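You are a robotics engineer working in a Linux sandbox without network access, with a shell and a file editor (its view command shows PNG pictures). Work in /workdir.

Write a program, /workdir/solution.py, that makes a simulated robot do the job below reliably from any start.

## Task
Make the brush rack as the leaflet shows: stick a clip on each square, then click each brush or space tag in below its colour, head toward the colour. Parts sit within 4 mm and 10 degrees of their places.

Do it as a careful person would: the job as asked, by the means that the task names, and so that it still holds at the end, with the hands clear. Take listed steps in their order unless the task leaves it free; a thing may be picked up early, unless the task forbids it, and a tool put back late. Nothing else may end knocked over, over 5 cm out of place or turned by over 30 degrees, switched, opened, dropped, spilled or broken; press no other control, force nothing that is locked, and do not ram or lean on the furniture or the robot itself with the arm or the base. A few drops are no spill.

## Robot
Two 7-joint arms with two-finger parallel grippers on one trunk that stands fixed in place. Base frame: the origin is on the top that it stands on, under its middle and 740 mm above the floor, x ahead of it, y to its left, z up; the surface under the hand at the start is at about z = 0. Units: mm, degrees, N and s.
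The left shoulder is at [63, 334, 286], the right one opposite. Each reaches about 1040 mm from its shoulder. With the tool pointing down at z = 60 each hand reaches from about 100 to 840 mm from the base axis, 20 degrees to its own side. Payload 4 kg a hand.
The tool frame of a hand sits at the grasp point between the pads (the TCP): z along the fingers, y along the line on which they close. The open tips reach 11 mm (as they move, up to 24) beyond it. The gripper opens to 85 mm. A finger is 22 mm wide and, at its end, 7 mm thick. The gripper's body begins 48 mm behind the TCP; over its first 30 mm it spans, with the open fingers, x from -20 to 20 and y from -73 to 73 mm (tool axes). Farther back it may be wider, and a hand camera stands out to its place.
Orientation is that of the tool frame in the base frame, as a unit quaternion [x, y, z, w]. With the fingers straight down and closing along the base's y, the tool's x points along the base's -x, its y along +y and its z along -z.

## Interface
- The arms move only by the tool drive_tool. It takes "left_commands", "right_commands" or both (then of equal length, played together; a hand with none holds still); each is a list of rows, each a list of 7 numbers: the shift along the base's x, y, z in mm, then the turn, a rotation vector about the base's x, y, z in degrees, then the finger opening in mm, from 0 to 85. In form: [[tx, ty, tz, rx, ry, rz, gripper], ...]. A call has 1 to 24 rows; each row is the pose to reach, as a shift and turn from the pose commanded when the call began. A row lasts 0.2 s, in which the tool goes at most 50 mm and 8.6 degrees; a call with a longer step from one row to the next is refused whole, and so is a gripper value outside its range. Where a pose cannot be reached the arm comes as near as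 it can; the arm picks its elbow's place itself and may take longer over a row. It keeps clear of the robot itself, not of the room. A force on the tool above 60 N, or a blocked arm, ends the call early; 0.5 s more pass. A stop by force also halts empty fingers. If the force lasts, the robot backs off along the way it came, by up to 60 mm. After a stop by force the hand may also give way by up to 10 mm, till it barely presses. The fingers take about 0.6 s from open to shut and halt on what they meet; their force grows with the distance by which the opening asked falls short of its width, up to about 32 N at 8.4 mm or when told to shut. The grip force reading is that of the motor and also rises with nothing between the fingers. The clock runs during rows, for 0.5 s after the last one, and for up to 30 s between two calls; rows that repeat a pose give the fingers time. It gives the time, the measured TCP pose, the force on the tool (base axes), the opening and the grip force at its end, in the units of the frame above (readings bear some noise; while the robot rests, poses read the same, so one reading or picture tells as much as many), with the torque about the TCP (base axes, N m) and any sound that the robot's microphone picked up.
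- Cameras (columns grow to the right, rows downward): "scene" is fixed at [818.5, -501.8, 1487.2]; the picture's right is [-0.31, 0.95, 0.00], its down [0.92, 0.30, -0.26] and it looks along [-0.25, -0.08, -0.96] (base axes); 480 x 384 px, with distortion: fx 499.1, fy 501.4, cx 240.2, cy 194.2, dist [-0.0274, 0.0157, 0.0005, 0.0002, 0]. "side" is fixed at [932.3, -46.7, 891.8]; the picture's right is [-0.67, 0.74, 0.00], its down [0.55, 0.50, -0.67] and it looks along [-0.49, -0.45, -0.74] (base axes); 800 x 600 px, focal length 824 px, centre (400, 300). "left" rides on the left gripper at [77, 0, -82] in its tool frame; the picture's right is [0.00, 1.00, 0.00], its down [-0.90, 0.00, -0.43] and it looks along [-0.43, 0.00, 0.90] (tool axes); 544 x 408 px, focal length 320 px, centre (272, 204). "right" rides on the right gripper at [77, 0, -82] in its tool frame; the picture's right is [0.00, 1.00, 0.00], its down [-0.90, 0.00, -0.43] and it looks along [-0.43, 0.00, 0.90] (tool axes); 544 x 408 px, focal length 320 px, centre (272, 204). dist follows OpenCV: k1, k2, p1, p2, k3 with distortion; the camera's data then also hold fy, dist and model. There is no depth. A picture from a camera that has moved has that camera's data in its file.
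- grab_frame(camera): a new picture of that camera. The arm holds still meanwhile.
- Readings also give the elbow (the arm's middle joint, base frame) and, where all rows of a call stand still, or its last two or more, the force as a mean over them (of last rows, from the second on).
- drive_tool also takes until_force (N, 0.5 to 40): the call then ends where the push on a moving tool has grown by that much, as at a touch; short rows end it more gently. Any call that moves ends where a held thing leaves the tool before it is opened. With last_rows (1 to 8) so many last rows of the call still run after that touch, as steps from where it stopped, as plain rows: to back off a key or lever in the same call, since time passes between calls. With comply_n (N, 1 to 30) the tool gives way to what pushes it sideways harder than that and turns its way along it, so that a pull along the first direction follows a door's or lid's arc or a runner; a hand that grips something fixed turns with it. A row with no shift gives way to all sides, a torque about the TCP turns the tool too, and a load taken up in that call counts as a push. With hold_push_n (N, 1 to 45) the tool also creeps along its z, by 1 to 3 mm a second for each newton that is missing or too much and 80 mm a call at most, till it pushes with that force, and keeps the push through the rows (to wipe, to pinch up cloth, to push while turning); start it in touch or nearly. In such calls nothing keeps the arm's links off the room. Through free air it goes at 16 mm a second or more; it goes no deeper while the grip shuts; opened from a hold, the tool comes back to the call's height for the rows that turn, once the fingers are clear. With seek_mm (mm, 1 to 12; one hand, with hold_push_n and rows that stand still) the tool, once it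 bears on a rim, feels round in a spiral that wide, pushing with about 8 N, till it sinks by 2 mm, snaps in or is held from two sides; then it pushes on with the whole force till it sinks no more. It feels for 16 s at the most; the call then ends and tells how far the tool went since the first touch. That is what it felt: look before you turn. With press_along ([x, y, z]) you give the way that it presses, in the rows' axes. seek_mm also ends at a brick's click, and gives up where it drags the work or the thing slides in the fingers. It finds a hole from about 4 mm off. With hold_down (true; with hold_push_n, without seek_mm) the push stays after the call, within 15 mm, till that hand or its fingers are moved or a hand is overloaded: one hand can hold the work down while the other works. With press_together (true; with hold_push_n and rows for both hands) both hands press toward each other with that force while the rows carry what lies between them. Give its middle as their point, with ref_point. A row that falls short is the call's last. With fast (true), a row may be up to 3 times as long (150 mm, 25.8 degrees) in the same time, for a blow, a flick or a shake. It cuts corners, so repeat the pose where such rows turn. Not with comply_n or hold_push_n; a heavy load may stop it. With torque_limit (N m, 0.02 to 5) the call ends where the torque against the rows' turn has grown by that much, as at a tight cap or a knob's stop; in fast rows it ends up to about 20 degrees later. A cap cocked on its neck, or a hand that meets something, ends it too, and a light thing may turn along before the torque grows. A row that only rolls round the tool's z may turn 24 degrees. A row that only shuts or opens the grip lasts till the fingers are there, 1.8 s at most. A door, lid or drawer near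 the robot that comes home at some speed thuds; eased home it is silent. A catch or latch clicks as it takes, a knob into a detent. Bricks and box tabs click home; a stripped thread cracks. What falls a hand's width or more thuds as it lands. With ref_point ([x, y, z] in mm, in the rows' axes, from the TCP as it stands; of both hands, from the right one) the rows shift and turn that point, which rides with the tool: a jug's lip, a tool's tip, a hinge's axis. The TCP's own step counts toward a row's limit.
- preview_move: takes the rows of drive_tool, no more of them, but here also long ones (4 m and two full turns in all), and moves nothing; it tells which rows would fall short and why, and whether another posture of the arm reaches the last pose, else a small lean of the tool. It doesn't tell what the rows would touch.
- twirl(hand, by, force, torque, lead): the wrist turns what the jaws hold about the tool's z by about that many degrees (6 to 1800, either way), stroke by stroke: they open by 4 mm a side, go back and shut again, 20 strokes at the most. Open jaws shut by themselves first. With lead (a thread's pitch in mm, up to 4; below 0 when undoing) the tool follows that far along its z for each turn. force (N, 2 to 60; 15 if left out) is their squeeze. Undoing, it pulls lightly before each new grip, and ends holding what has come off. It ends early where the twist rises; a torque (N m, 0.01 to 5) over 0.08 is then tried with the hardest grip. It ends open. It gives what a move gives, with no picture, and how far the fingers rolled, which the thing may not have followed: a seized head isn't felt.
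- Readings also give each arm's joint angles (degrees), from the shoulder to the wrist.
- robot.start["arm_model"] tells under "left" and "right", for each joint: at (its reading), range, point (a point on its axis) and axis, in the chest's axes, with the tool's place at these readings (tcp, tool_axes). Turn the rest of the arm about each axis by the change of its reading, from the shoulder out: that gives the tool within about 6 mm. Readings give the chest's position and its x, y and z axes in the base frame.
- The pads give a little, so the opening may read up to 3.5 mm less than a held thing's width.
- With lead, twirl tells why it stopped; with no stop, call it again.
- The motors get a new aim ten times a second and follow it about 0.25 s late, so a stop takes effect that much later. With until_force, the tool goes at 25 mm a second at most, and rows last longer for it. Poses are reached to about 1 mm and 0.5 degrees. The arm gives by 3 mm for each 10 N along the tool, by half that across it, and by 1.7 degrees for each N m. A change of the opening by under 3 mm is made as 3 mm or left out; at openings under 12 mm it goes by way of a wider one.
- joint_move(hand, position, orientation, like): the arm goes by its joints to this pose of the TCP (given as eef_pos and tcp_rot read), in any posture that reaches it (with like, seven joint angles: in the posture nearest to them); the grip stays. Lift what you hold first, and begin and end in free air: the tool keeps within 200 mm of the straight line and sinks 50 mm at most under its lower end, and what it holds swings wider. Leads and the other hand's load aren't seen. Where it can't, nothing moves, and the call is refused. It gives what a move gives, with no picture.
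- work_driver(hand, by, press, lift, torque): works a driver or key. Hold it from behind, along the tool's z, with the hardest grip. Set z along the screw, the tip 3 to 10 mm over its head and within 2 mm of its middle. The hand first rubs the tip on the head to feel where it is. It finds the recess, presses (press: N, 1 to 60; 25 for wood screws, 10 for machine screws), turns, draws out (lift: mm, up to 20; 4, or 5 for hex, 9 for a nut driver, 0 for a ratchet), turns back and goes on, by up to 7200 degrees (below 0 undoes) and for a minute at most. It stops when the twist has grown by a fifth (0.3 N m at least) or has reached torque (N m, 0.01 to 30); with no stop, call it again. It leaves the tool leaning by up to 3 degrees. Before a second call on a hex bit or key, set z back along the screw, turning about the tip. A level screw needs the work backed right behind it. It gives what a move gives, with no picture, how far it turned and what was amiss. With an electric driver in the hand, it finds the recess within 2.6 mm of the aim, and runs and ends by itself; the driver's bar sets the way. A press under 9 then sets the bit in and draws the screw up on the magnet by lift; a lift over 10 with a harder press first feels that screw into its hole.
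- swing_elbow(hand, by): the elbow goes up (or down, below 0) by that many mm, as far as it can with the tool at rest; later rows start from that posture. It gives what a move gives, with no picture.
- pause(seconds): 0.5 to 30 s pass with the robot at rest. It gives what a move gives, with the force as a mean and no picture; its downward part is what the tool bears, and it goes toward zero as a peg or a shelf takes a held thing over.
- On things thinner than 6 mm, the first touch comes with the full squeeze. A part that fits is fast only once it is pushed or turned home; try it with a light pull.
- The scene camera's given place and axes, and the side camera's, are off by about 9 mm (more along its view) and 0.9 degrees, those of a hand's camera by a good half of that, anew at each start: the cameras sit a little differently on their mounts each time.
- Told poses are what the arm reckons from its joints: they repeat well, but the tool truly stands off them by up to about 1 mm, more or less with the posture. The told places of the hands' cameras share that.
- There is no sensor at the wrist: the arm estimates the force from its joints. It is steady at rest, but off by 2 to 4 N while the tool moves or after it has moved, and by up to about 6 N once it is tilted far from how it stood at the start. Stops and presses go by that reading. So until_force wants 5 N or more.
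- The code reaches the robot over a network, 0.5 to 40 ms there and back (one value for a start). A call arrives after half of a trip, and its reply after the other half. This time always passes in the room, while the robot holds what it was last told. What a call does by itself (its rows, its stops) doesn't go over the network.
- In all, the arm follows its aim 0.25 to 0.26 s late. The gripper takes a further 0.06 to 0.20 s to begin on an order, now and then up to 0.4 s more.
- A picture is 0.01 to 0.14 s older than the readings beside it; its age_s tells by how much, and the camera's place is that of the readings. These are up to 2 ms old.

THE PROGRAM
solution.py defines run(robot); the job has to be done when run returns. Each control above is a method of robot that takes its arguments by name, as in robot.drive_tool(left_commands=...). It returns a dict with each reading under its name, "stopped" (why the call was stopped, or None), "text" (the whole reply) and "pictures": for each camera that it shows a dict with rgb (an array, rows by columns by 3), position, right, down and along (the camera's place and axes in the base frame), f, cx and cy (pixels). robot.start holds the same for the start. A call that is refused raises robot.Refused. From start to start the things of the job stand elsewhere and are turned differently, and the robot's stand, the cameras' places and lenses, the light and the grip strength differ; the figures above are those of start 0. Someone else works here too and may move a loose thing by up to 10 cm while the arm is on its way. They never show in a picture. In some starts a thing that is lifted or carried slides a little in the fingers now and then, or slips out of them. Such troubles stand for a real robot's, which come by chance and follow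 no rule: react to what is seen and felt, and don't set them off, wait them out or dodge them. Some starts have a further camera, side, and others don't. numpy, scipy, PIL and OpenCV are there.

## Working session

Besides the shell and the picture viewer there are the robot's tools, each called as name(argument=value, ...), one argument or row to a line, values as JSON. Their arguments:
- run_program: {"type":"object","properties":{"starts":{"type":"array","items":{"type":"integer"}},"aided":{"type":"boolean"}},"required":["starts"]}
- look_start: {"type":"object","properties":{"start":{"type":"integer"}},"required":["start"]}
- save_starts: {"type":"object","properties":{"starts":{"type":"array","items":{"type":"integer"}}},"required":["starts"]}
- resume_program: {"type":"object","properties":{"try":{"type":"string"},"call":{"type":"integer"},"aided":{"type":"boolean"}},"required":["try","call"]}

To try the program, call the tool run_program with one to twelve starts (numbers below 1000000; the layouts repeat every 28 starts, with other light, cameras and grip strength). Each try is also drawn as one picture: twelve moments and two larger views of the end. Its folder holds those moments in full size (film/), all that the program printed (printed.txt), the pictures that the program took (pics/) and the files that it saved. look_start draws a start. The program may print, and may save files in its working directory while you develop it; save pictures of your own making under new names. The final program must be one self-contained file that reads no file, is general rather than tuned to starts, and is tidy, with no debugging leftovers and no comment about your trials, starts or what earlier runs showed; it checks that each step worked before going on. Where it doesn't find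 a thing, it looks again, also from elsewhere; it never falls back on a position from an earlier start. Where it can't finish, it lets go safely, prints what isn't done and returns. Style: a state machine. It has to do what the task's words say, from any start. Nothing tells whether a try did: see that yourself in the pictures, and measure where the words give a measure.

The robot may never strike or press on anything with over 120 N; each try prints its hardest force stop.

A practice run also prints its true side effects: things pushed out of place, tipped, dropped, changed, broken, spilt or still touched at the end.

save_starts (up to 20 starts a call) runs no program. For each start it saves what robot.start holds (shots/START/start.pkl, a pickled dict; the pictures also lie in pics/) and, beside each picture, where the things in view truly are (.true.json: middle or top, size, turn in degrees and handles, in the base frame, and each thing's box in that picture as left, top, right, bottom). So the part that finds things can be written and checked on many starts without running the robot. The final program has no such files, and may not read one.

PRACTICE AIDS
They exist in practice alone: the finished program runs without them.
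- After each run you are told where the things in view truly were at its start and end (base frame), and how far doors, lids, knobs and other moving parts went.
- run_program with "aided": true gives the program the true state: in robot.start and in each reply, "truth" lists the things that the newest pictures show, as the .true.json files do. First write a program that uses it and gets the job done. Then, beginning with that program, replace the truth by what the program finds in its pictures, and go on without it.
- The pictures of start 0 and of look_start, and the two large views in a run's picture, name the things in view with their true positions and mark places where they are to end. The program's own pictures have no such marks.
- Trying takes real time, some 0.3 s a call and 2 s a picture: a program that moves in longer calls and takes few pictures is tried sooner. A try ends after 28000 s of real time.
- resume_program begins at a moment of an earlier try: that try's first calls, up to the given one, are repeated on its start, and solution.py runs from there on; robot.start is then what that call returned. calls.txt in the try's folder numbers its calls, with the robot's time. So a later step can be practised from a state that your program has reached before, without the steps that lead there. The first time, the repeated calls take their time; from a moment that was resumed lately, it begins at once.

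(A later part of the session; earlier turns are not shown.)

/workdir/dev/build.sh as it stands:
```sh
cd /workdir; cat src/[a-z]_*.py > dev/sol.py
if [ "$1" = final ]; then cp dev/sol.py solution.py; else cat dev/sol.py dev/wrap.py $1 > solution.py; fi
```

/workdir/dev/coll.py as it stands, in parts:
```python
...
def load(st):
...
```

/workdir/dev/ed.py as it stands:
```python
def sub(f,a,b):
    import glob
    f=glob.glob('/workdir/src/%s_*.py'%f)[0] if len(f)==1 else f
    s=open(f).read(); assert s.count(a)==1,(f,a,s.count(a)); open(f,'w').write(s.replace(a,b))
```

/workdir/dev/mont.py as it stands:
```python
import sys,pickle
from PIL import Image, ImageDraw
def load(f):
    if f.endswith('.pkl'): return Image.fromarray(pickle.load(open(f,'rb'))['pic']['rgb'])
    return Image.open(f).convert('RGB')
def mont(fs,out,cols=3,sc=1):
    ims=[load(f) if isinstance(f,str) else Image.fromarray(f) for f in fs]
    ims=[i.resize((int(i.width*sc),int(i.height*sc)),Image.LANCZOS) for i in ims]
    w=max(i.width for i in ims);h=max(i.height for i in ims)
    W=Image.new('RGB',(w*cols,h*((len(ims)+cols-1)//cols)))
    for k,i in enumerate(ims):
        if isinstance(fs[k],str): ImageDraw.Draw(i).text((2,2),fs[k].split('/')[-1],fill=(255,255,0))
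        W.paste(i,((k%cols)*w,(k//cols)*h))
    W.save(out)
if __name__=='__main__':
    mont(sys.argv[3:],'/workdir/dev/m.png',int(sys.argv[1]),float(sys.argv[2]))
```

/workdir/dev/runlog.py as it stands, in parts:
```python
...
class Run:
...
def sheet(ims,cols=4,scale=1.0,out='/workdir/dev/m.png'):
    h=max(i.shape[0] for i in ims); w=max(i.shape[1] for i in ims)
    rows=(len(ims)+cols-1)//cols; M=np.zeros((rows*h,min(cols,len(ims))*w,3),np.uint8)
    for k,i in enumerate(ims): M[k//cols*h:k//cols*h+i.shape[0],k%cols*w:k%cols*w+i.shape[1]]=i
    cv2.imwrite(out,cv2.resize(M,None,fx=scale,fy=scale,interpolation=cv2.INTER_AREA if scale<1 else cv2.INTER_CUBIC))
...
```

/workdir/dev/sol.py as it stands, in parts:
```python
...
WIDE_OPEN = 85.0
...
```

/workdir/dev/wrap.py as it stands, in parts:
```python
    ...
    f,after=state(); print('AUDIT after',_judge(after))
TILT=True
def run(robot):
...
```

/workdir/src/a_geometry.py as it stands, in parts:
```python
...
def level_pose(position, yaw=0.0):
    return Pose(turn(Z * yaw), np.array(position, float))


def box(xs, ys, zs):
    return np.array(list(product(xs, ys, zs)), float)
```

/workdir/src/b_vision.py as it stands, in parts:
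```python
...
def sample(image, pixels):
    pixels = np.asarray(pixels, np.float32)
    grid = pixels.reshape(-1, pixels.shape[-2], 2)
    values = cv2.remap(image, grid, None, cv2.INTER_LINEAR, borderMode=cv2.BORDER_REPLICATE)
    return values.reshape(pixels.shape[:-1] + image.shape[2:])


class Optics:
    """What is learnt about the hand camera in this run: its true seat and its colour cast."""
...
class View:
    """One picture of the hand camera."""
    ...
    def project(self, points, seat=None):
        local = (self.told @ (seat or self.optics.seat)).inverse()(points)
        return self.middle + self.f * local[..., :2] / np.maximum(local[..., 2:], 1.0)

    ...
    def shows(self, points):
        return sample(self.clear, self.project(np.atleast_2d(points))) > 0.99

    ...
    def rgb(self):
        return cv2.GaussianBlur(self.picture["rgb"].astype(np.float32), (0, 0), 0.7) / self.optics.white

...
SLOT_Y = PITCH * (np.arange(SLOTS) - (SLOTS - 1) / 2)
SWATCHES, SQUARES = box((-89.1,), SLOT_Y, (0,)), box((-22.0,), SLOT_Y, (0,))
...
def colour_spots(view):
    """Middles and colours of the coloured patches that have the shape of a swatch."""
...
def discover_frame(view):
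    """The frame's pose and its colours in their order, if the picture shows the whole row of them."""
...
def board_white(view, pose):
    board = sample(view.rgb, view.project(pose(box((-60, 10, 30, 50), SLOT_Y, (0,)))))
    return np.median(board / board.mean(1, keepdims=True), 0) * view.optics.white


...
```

save_starts(
  starts=[140,141,142,143,144,145,146,147,148,149,150,151,152,153,154,155,156,157,158,159],
)

```text
shots/140: start.pkl, pics/000_scene.true.json, pics/000_right.true.json, pics/000_left.true.json, pics/000_side.true.json
shots/141: start.pkl, pics/000_scene.true.json, pics/000_right.true.json, pics/000_left.true.json, pics/000_side.true.json
shots/142: start.pkl, pics/000_scene.true.json, pics/000_right.true.json, pics/000_left.true.json, pics/000_side.true.json
shots/143: start.pkl, pics/000_scene.true.json, pics/000_right.true.json, pics/000_left.true.json, pics/000_side.true.json
shots/144: start.pkl, pics/000_scene.true.json, pics/000_right.true.json, pics/000_left.true.json, pics/000_side.true.json
shots/145: start.pkl, pics/000_scene.true.json, pics/000_right.true.json, pics/000_left.true.json, pics/000_side.true.json
shots/146: start.pkl, pics/000_scene.true.json, pics/000_right.true.json, pics/000_left.true.json, pics/000_side.true.json
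shots/147: start.pkl, pics/000_scene.true.json, pics/000_right.true.json, pics/000_left.true.json, pics/000_side.true.json
shots/148: start.pkl, pics/000_scene.true.json, pics/000_right.true.json, pics/000_left.true.json, pics/000_side.true.json
shots/149: start.pkl, pics/000_scene.true.json, pics/000_right.true.json, pics/000_left.true.json, pics/000_side.true.json
shots/150: start.pkl, pics/000_scene.true.json, pics/000_right.true.json, pics/000_left.true.json, pics/000_side.true.json
shots/151: start.pkl, pics/000_scene.true.json, pics/000_right.true.json, pics/000_left.true.json, pics/000_side.true.json
shots/152: start.pkl, pics/000_scene.true.json, pics/000_right.true.json, pics/000_left.true.json, pics/000_side.true.json
shots/153: start.pkl, pics/000_scene.true.json, pics/000_right.true.json, pics/000_left.true.json, pics/000_side.true.json
shots/154: start.pkl, pics/000_scene.true.json, pics/000_right.true.json, pics/000_left.true.json, pics/000_side.true.json
shots/155: start.pkl, pics/000_scene.true.json, pics/000_right.true.json, pics/000_left.true.json, pics/000_side.true.json
shots/156: start.pkl, pics/000_scene.true.json, pics/000_right.true.json, pics/000_left.true.json, pics/000_side.true.json
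shots/157: start.pkl, pics/000_scene.true.json, pics/000_right.true.json, pics/000_left.true.json, pics/000_side.true.json
shots/158: start.pkl, pics/000_scene.true.json, pics/000_right.true.json, pics/000_left.true.json, pics/000_side.true.json
shots/159: start.pkl, pics/000_scene.true.json, pics/000_right.true.json, pics/000_left.true.json, pics/000_side.true.json
```

save_starts(
  starts=[160,161,162,163,164,165,166,167,168,169,170,171,172,173,174,175,176,177,178,179],
)

```text
shots/160: start.pkl, pics/000_scene.true.json, pics/000_right.true.json, pics/000_left.true.json, pics/000_side.true.json
shots/161: start.pkl, pics/000_scene.true.json, pics/000_right.true.json, pics/000_left.true.json, pics/000_side.true.json
shots/162: start.pkl, pics/000_scene.true.json, pics/000_right.true.json, pics/000_left.true.json, pics/000_side.true.json
shots/163: start.pkl, pics/000_scene.true.json, pics/000_right.true.json, pics/000_left.true.json, pics/000_side.true.json
shots/164: start.pkl, pics/000_scene.true.json, pics/000_right.true.json, pics/000_left.true.json, pics/000_side.true.json
shots/165: start.pkl, pics/000_scene.true.json, pics/000_right.true.json, pics/000_left.true.json, pics/000_side.true.json
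shots/166: start.pkl, pics/000_scene.true.json, pics/000_right.true.json, pics/000_left.true.json, pics/000_side.true.json
shots/167: start.pkl, pics/000_scene.true.json, pics/000_right.true.json, pics/000_left.true.json, pics/000_side.true.json
shots/168: start.pkl, pics/000_scene.true.json, pics/000_right.true.json, pics/000_left.true.json, pics/000_side.true.json
shots/169: start.pkl, pics/000_scene.true.json, pics/000_right.true.json, pics/000_left.true.json, pics/000_side.true.json
shots/170: start.pkl, pics/000_scene.true.json, pics/000_right.true.json, pics/000_left.true.json, pics/000_side.true.json
shots/171: start.pkl, pics/000_scene.true.json, pics/000_right.true.json, pics/000_left.true.json, pics/000_side.true.json
shots/172: start.pkl, pics/000_scene.true.json, pics/000_right.true.json, pics/000_left.true.json, pics/000_side.true.json
shots/173: start.pkl, pics/000_scene.true.json, pics/000_right.true.json, pics/000_left.true.json, pics/000_side.true.json
shots/174: start.pkl, pics/000_scene.true.json, pics/000_right.true.json, pics/000_left.true.json, pics/000_side.true.json
shots/175: start.pkl, pics/000_scene.true.json, pics/000_right.true.json, pics/000_left.true.json, pics/000_side.true.json
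shots/176: start.pkl, pics/000_scene.true.json, pics/000_right.true.json, pics/000_left.true.json, pics/000_side.true.json
shots/177: start.pkl, pics/000_scene.true.json, pics/000_right.true.json, pics/000_left.true.json, pics/000_side.true.json
shots/178: start.pkl, pics/000_scene.true.json, pics/000_right.true.json, pics/000_left.true.json, pics/000_side.true.json
shots/179: start.pkl, pics/000_scene.true.json, pics/000_right.true.json, pics/000_left.true.json, pics/000_side.true.json
```

save_starts(
  starts=[180,181,182,183,184,185,186,187,188,189,190,191,192,193,194,195,196,197,198,199],
)

```text
shots/180: start.pkl, pics/000_scene.true.json, pics/000_right.true.json, pics/000_left.true.json, pics/000_side.true.json
shots/181: start.pkl, pics/000_scene.true.json, pics/000_right.true.json, pics/000_left.true.json, pics/000_side.true.json
shots/182: start.pkl, pics/000_scene.true.json, pics/000_right.true.json, pics/000_left.true.json, pics/000_side.true.json
shots/183: start.pkl, pics/000_scene.true.json, pics/000_right.true.json, pics/000_left.true.json, pics/000_side.true.json
shots/184: start.pkl, pics/000_scene.true.json, pics/000_right.true.json, pics/000_left.true.json, pics/000_side.true.json
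shots/185: start.pkl, pics/000_scene.true.json, pics/000_right.true.json, pics/000_left.true.json, pics/000_side.true.json
shots/186: start.pkl, pics/000_scene.true.json, pics/000_right.true.json, pics/000_left.true.json, pics/000_side.true.json
shots/187: start.pkl, pics/000_scene.true.json, pics/000_right.true.json, pics/000_left.true.json, pics/000_side.true.json
shots/188: start.pkl, pics/000_scene.true.json, pics/000_right.true.json, pics/000_left.true.json, pics/000_side.true.json
shots/189: start.pkl, pics/000_scene.true.json, pics/000_right.true.json, pics/000_left.true.json, pics/000_side.true.json
shots/190: start.pkl, pics/000_scene.true.json, pics/000_right.true.json, pics/000_left.true.json, pics/000_side.true.json
shots/191: start.pkl, pics/000_scene.true.json, pics/000_right.true.json, pics/000_left.true.json, pics/000_side.true.json
shots/192: start.pkl, pics/000_scene.true.json, pics/000_right.true.json, pics/000_left.true.json, pics/000_side.true.json
shots/193: start.pkl, pics/000_scene.true.json, pics/000_right.true.json, pics/000_left.true.json, pics/000_side.true.json
shots/194: start.pkl, pics/000_scene.true.json, pics/000_right.true.json, pics/000_left.true.json, pics/000_side.true.json
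shots/195: start.pkl, pics/000_scene.true.json, pics/000_right.true.json, pics/000_left.true.json, pics/000_side.true.json
shots/196: start.pkl, pics/000_scene.true.json, pics/000_right.true.json, pics/000_left.true.json, pics/000_side.true.json
shots/197: start.pkl, pics/000_scene.true.json, pics/000_right.true.json, pics/000_left.true.json, pics/000_side.true.json
shots/198: start.pkl, pics/000_scene.true.json, pics/000_right.true.json, pics/000_left.true.json, pics/000_side.true.json
shots/199: start.pkl, pics/000_scene.true.json, pics/000_right.true.json, pics/000_left.true.json, pics/000_side.true.json
```

save_starts(
  starts=[200,201,202,203,204,205,206,207,208,209,210,211,212,213,214,215,216,217,218,219],
)

```text
shots/200: start.pkl, pics/000_scene.true.json, pics/000_right.true.json, pics/000_left.true.json, pics/000_side.true.json
shots/201: start.pkl, pics/000_scene.true.json, pics/000_right.true.json, pics/000_left.true.json, pics/000_side.true.json
shots/202: start.pkl, pics/000_scene.true.json, pics/000_right.true.json, pics/000_left.true.json, pics/000_side.true.json
shots/203: start.pkl, pics/000_scene.true.json, pics/000_right.true.json, pics/000_left.true.json, pics/000_side.true.json
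shots/204: start.pkl, pics/000_scene.true.json, pics/000_right.true.json, pics/000_left.true.json, pics/000_side.true.json
shots/205: start.pkl, pics/000_scene.true.json, pics/000_right.true.json, pics/000_left.true.json, pics/000_side.true.json
shots/206: start.pkl, pics/000_scene.true.json, pics/000_right.true.json, pics/000_left.true.json, pics/000_side.true.json
shots/207: start.pkl, pics/000_scene.true.json, pics/000_right.true.json, pics/000_left.true.json, pics/000_side.true.json
shots/208: start.pkl, pics/000_scene.true.json, pics/000_right.true.json, pics/000_left.true.json, pics/000_side.true.json
shots/209: start.pkl, pics/000_scene.true.json, pics/000_right.true.json, pics/000_left.true.json, pics/000_side.true.json
shots/210: start.pkl, pics/000_scene.true.json, pics/000_right.true.json, pics/000_left.true.json, pics/000_side.true.json
shots/211: start.pkl, pics/000_scene.true.json, pics/000_right.true.json, pics/000_left.true.json, pics/000_side.true.json
shots/212: start.pkl, pics/000_scene.true.json, pics/000_right.true.json, pics/000_left.true.json, pics/000_side.true.json
shots/213: start.pkl, pics/000_scene.true.json, pics/000_right.true.json, pics/000_left.true.json, pics/000_side.true.json
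shots/214: start.pkl, pics/000_scene.true.json, pics/000_right.true.json, pics/000_left.true.json, pics/000_side.true.json
shots/215: start.pkl, pics/000_scene.true.json, pics/000_right.true.json, pics/000_left.true.json, pics/000_side.true.json
shots/216: start.pkl, pics/000_scene.true.json, pics/000_right.true.json, pics/000_left.true.json, pics/000_side.true.json
shots/217: start.pkl, pics/000_scene.true.json, pics/000_right.true.json, pics/000_left.true.json, pics/000_side.true.json
shots/218: start.pkl, pics/000_scene.true.json, pics/000_right.true.json, pics/000_left.true.json, pics/000_side.true.json
shots/219: start.pkl, pics/000_scene.true.json, pics/000_right.true.json, pics/000_left.true.json, pics/000_side.true.json
```

save_starts(
  starts=[220,221,222,223,224,225,226,227,228,229,230,231,232,233,234,235,236,237,238,239],
)

```text
shots/220: start.pkl, pics/000_scene.true.json, pics/000_right.true.json, pics/000_left.true.json, pics/000_side.true.json
shots/221: start.pkl, pics/000_scene.true.json, pics/000_right.true.json, pics/000_left.true.json, pics/000_side.true.json
shots/222: start.pkl, pics/000_scene.true.json, pics/000_right.true.json, pics/000_left.true.json, pics/000_side.true.json
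shots/223: start.pkl, pics/000_scene.true.json, pics/000_right.true.json, pics/000_left.true.json, pics/000_side.true.json
shots/224: start.pkl, pics/000_scene.true.json, pics/000_right.true.json, pics/000_left.true.json, pics/000_side.true.json
shots/225: start.pkl, pics/000_scene.true.json, pics/000_right.true.json, pics/000_left.true.json, pics/000_side.true.json
shots/226: start.pkl, pics/000_scene.true.json, pics/000_right.true.json, pics/000_left.true.json, pics/000_side.true.json
shots/227: start.pkl, pics/000_scene.true.json, pics/000_right.true.json, pics/000_left.true.json, pics/000_side.true.json
shots/228: start.pkl, pics/000_scene.true.json, pics/000_right.true.json, pics/000_left.true.json, pics/000_side.true.json
shots/229: start.pkl, pics/000_scene.true.json, pics/000_right.true.json, pics/000_left.true.json, pics/000_side.true.json
shots/230: start.pkl, pics/000_scene.true.json, pics/000_right.true.json, pics/000_left.true.json, pics/000_side.true.json
shots/231: start.pkl, pics/000_scene.true.json, pics/000_right.true.json, pics/000_left.true.json, pics/000_side.true.json
shots/232: start.pkl, pics/000_scene.true.json, pics/000_right.true.json, pics/000_left.true.json, pics/000_side.true.json
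shots/233: start.pkl, pics/000_scene.true.json, pics/000_right.true.json, pics/000_left.true.json, pics/000_side.true.json
shots/234: start.pkl, pics/000_scene.true.json, pics/000_right.true.json, pics/000_left.true.json, pics/000_side.true.json
shots/235: start.pkl, pics/000_scene.true.json, pics/000_right.true.json, pics/000_left.true.json, pics/000_side.true.json
shots/236: start.pkl, pics/000_scene.true.json, pics/000_right.true.json, pics/000_left.true.json, pics/000_side.true.json
shots/237: start.pkl, pics/000_scene.true.json, pics/000_right.true.json, pics/000_left.true.json, pics/000_side.true.json
shots/238: start.pkl, pics/000_scene.true.json, pics/000_right.true.json, pics/000_left.true.json, pics/000_side.true.json
shots/239: start.pkl, pics/000_scene.true.json, pics/000_right.true.json, pics/000_left.true.json, pics/000_side.true.json
```

```bash
cd /workdir/dev; cat > t32.py <<'E'
from runlog import *
rows=[]
dirs={int(d.split('/')[-1]):d for d in glob.glob('/workdir/shots/*')}
dirs.update({int(d.split('start')[-1]):d for d in glob.glob('/workdir/runs/041_*')})
for n,d in sorted(dirs.items()):
    p=d+'/pics/000_right.png'; pic=json.load(open(p[:-4]+'.json')); rgb=pic['rgb']=cv2.imread(p)[:,:,::-1].copy()
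    v=View(pic,Optics(),85)
    m=(v.saturation<0.22)&(v.clear>0); L=v.rgb.mean(-1); m&=L>np.percentile(L[m],50)
    w=np.median(v.rgb[m]/L[m][:,None],0); g=rgb.astype(np.float32).mean(-1)
    res=rgb.astype(np.float32)-cv2.GaussianBlur(rgb.astype(np.float32),(0,0),2)
    noise=np.median(abs(res[...,0]-res[...,2])[m])*1.48/1.41
    def gm(s):
        b=cv2.GaussianBlur(g,(0,0),s); return np.percentile(np.hypot(*np.gradient(b)),99.5)
    rows.append((n,np.median(L[m]),w[0]-w[2],w[1]-(w[0]+w[2])/2,noise,gm(0.4)/gm(2),pic['f'],np.mean(rgb.max(-1)>252)*100,np.percentile(L,5)))
A=np.array(rows); np.save('cams.npy',A)
done=set(list(range(0,20))+[21,22,23,24,38,47,48,49,50,54,55])
D=np.array([r[0] in done for r in rows])
for i,name in enumerate('bright r-b green noise sharp f clip% dark'.split(),1):
    o=np.argsort(A[:,i])
    print('%-7s run so far %.2f..%.2f | low'%(name,A[D,i].min(),A[D,i].max()),' '.join('%d:%.2f'%(A[k,0],A[k,i]) for k in o[:5]),'| high',' '.join('%d:%.2f'%(A[k,0],A[k,i]) for k in o[::-1][:5]), '| 53: %.2f'%A[A[:,0]==53,i][0])
E
python t32.py
```

```text
bright  run so far 146.44..208.80 | low 110:133.47 26:138.30 149:140.15 211:141.78 4:146.44 | high 197:238.21 183:233.58 108:229.31 195:220.74 174:217.91 | 53: 170.86
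r-b     run so far -0.10..0.14 | low 222:-0.15 230:-0.13 12:-0.10 147:-0.10 141:-0.09 | high 212:0.22 233:0.17 114:0.15 154:0.15 53:0.15 | 53: 0.15
green   run so far -0.04..0.02 | low 118:-0.05 202:-0.04 137:-0.04 140:-0.04 0:-0.04 | high 53:0.04 16:0.02 150:0.02 155:0.02 116:0.01 | 53: 0.04
noise   run so far 0.56..1.34 | low 160:0.53 155:0.53 101:0.54 157:0.54 171:0.56 | high 49:1.34 168:1.30 225:1.29 125:1.28 117:1.28 | 53: 0.88
sharp   run so far 2.03..3.45 | low 195:1.93 234:1.96 101:1.98 164:1.98 160:1.99 | high 150:3.99 236:3.95 192:3.66 166:3.65 205:3.62 | 53: 3.58
f       run so far 319.50..319.50 | low 0:319.50 1:319.50 2:319.50 3:319.50 4:319.50 | high 239:319.50 238:319.50 237:319.50 236:319.50 235:319.50 | 53: 319.50
clip%   run so far 0.00..2.76 | low 5:0.00 4:0.00 10:0.00 9:0.00 26:0.00 | high 183:22.60 197:14.35 108:13.78 195:12.01 174:9.60 | 53: 1.54
dark    run so far 38.09..60.13 | low 212:35.32 110:37.24 172:37.62 11:38.09 184:38.17 | high 108:71.43 185:70.88 224:70.02 115:68.81 174:67.14 | 53: 53.88
```

```bash
cd /workdir/dev; python - <<'E'
from runlog import *
ims=[]
for n in (110,197,183,108,212,222,118,195,150):
    im=cv2.imread('/workdir/shots/%d/pics/000_right.png'%n); cv2.putText(im,str(n),(4,22),0,0.8,(0,0,255),2); ims.append(im)
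sheet(ims,3,0.8)
E
```

```text
(no output)
```

View /workdir/dev/m.png

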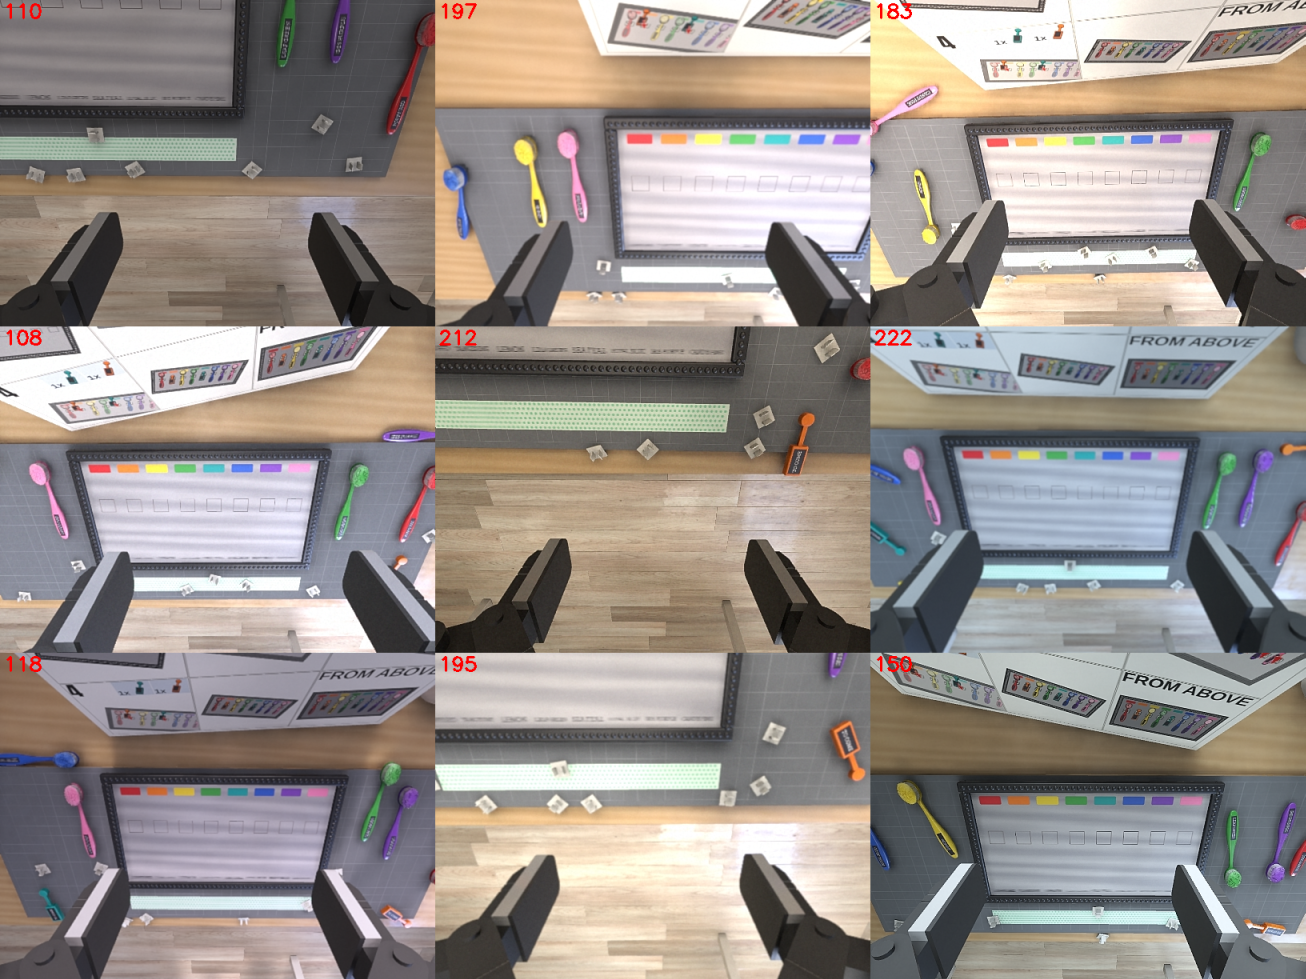

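```bash
cd /workdir/dev; python - <<'E'
from ed import sub
sub('b','''def board_white(view, pose):
    board = sample(view.rgb, view.project(pose(box((-60, 10, 30, 50), SLOT_Y, (0,)))))
    return np.median(board / board.mean(1, keepdims=True), 0) * view.optics.white


''','')
sub('b','''    def tint(self, colour):
''','''    def balanced(self, greys):
        """Learns the camera's colour cast from these values of grey things; gives the picture without it."""
        self.optics.white = self.optics.white * np.median((greys + 1) / (greys + 1).mean(1, keepdims=True), 0)
        return View(self.picture, self.optics, self.opening)

    def tint(self, colour):
''')
sub('b','''RIM = np.vstack''','''BLANK_BOARD = box((-60, 10, 30, 50), SLOT_Y, (0,))
RIM = np.vstack''')
sub('b','''((view.saturation > 0.2) & (view.rgb.max(-1) > 60))''','''((view.saturation > 0.16) & (view.rgb.max(-1) > 50))''')
sub('g','''            spots = [place for place, _ in colour_spots(wide)]
''','''            wide = wide.balanced(wide.rgb[wide.saturation <= np.percentile(wide.saturation, 75)])
            spots = [place for place, _ in colour_spots(wide)]
''')
sub('g','''                arm.optics.white = board_white(view, found[0])
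                wide, view = (View(tinted.picture, arm.optics, WIDE_OPEN) for tinted in (wide, view))
''','''                view = view.balanced(sample(view.rgb, view.project(found[0](BLANK_BOARD))))
''')
E
cd ..; sh dev/build.sh; cd dev; cat > t33.py <<'E'
from runlog import *
def test(tag,p,F):
    pic=json.load(open(p[:-4]+'.json')); pic['rgb']=cv2.imread(p)[:,:,::-1].copy()
    v=View(pic,Optics(),85)
    if not v.shows(F((SWATCHES[:,None]+box((-16,16),(-26,26),(0,))).reshape(-1,3))).all(): return
    v=v.balanced(v.rgb[v.saturation<=np.percentile(v.saturation,75)]); w0=v.optics.white
    f=discover_frame(v); s0=np.median(sample(v.saturation,v.project(F(BLANK_BOARD))))
    if f:
        v=v.balanced(sample(v.rgb,v.project(f[0](BLANK_BOARD)))); f=discover_frame(v)
    res.append((s0,np.linalg.norm(f[1][7]) if f else np.nan))
    if not f or s0>0.05 or res[-1][1]<0.3: print(tag,'found' if f else 'NOT FOUND',len(colour_spots(v)),'board sat %.3f pink %.2f'%res[-1])
res=[]
for d in sorted(glob.glob('/workdir/shots/*')):
    T=json.load(open(d+'/pics/000_scene.true.json')); T=T if isinstance(T,list) else T.get('things')
    t=[t for t in T if 'frame' in t['name']][0]; F=level_pose((*t['centre'][:2],17),t['yaw']-90)
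    test(d[-3:],d+'/pics/000_right.png',F)
for d in sorted(glob.glob('/workdir/runs/03[67]_*')+glob.glob('/workdir/runs/04[01]_*')):
    n,st=d.split('/')[-1].split('_start'); R=Run(int(n),st)
    for k in list(R.pics)[:2]: test('%s/%s#%d'%(n,st,k),R.pics[k],getattr(R,'home',level_pose((334,-653,17))))
print(len(res),np.nanmin(res,0),np.nanmax(res,0))
E
python t33.py
```

```text
/10 found 9 board sat 0.019 pink 0.29
108 found 13 board sat 0.009 pink 0.24
114 found 10 board sat 0.016 pink 0.25
115 found 10 board sat 0.013 pink 0.30
155 found 9 board sat 0.014 pink 0.30
166 found 8 board sat 0.011 pink 0.30
168 found 9 board sat 0.016 pink 0.27
170 found 9 board sat 0.017 pink 0.28
175 found 9 board sat 0.023 pink 0.28
178 found 9 board sat 0.013 pink 0.24
183 found 8 board sat 0.018 pink 0.23
192 found 11 board sat 0.015 pink 0.30
199 found 8 board sat 0.017 pink 0.27
/20 found 10 board sat 0.013 pink 0.29
201 found 11 board sat 0.012 pink 0.30
203 found 9 board sat 0.022 pink 0.23
208 found 10 board sat 0.012 pink 0.29
216 found 9 board sat 0.011 pink 0.26
222 found 10 board sat 0.032 pink 0.28
224 found 8 board sat 0.015 pink 0.29
226 found 11 board sat 0.014 pink 0.27
232 found 8 board sat 0.017 pink 0.29
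235 found 9 board sat 0.018 pink 0.28
237 found 9 board sat 0.015 pink 0.28
037/1#6 found 8 board sat 0.009 pink 0.28
037/6#6 found 8 board sat 0.019 pink 0.28
037/9#6 found 9 board sat 0.014 pink 0.28
041/54#5 found 8 board sat 0.035 pink 0.30
109 [0.   0.23] [0.04 0.35]
```

```bash
cd /workdir; sed -i 's/^TILT=True/TILT=False/' dev/wrap.py; sh dev/build.sh; python -c "import solution"
```

```text
(no output)
```

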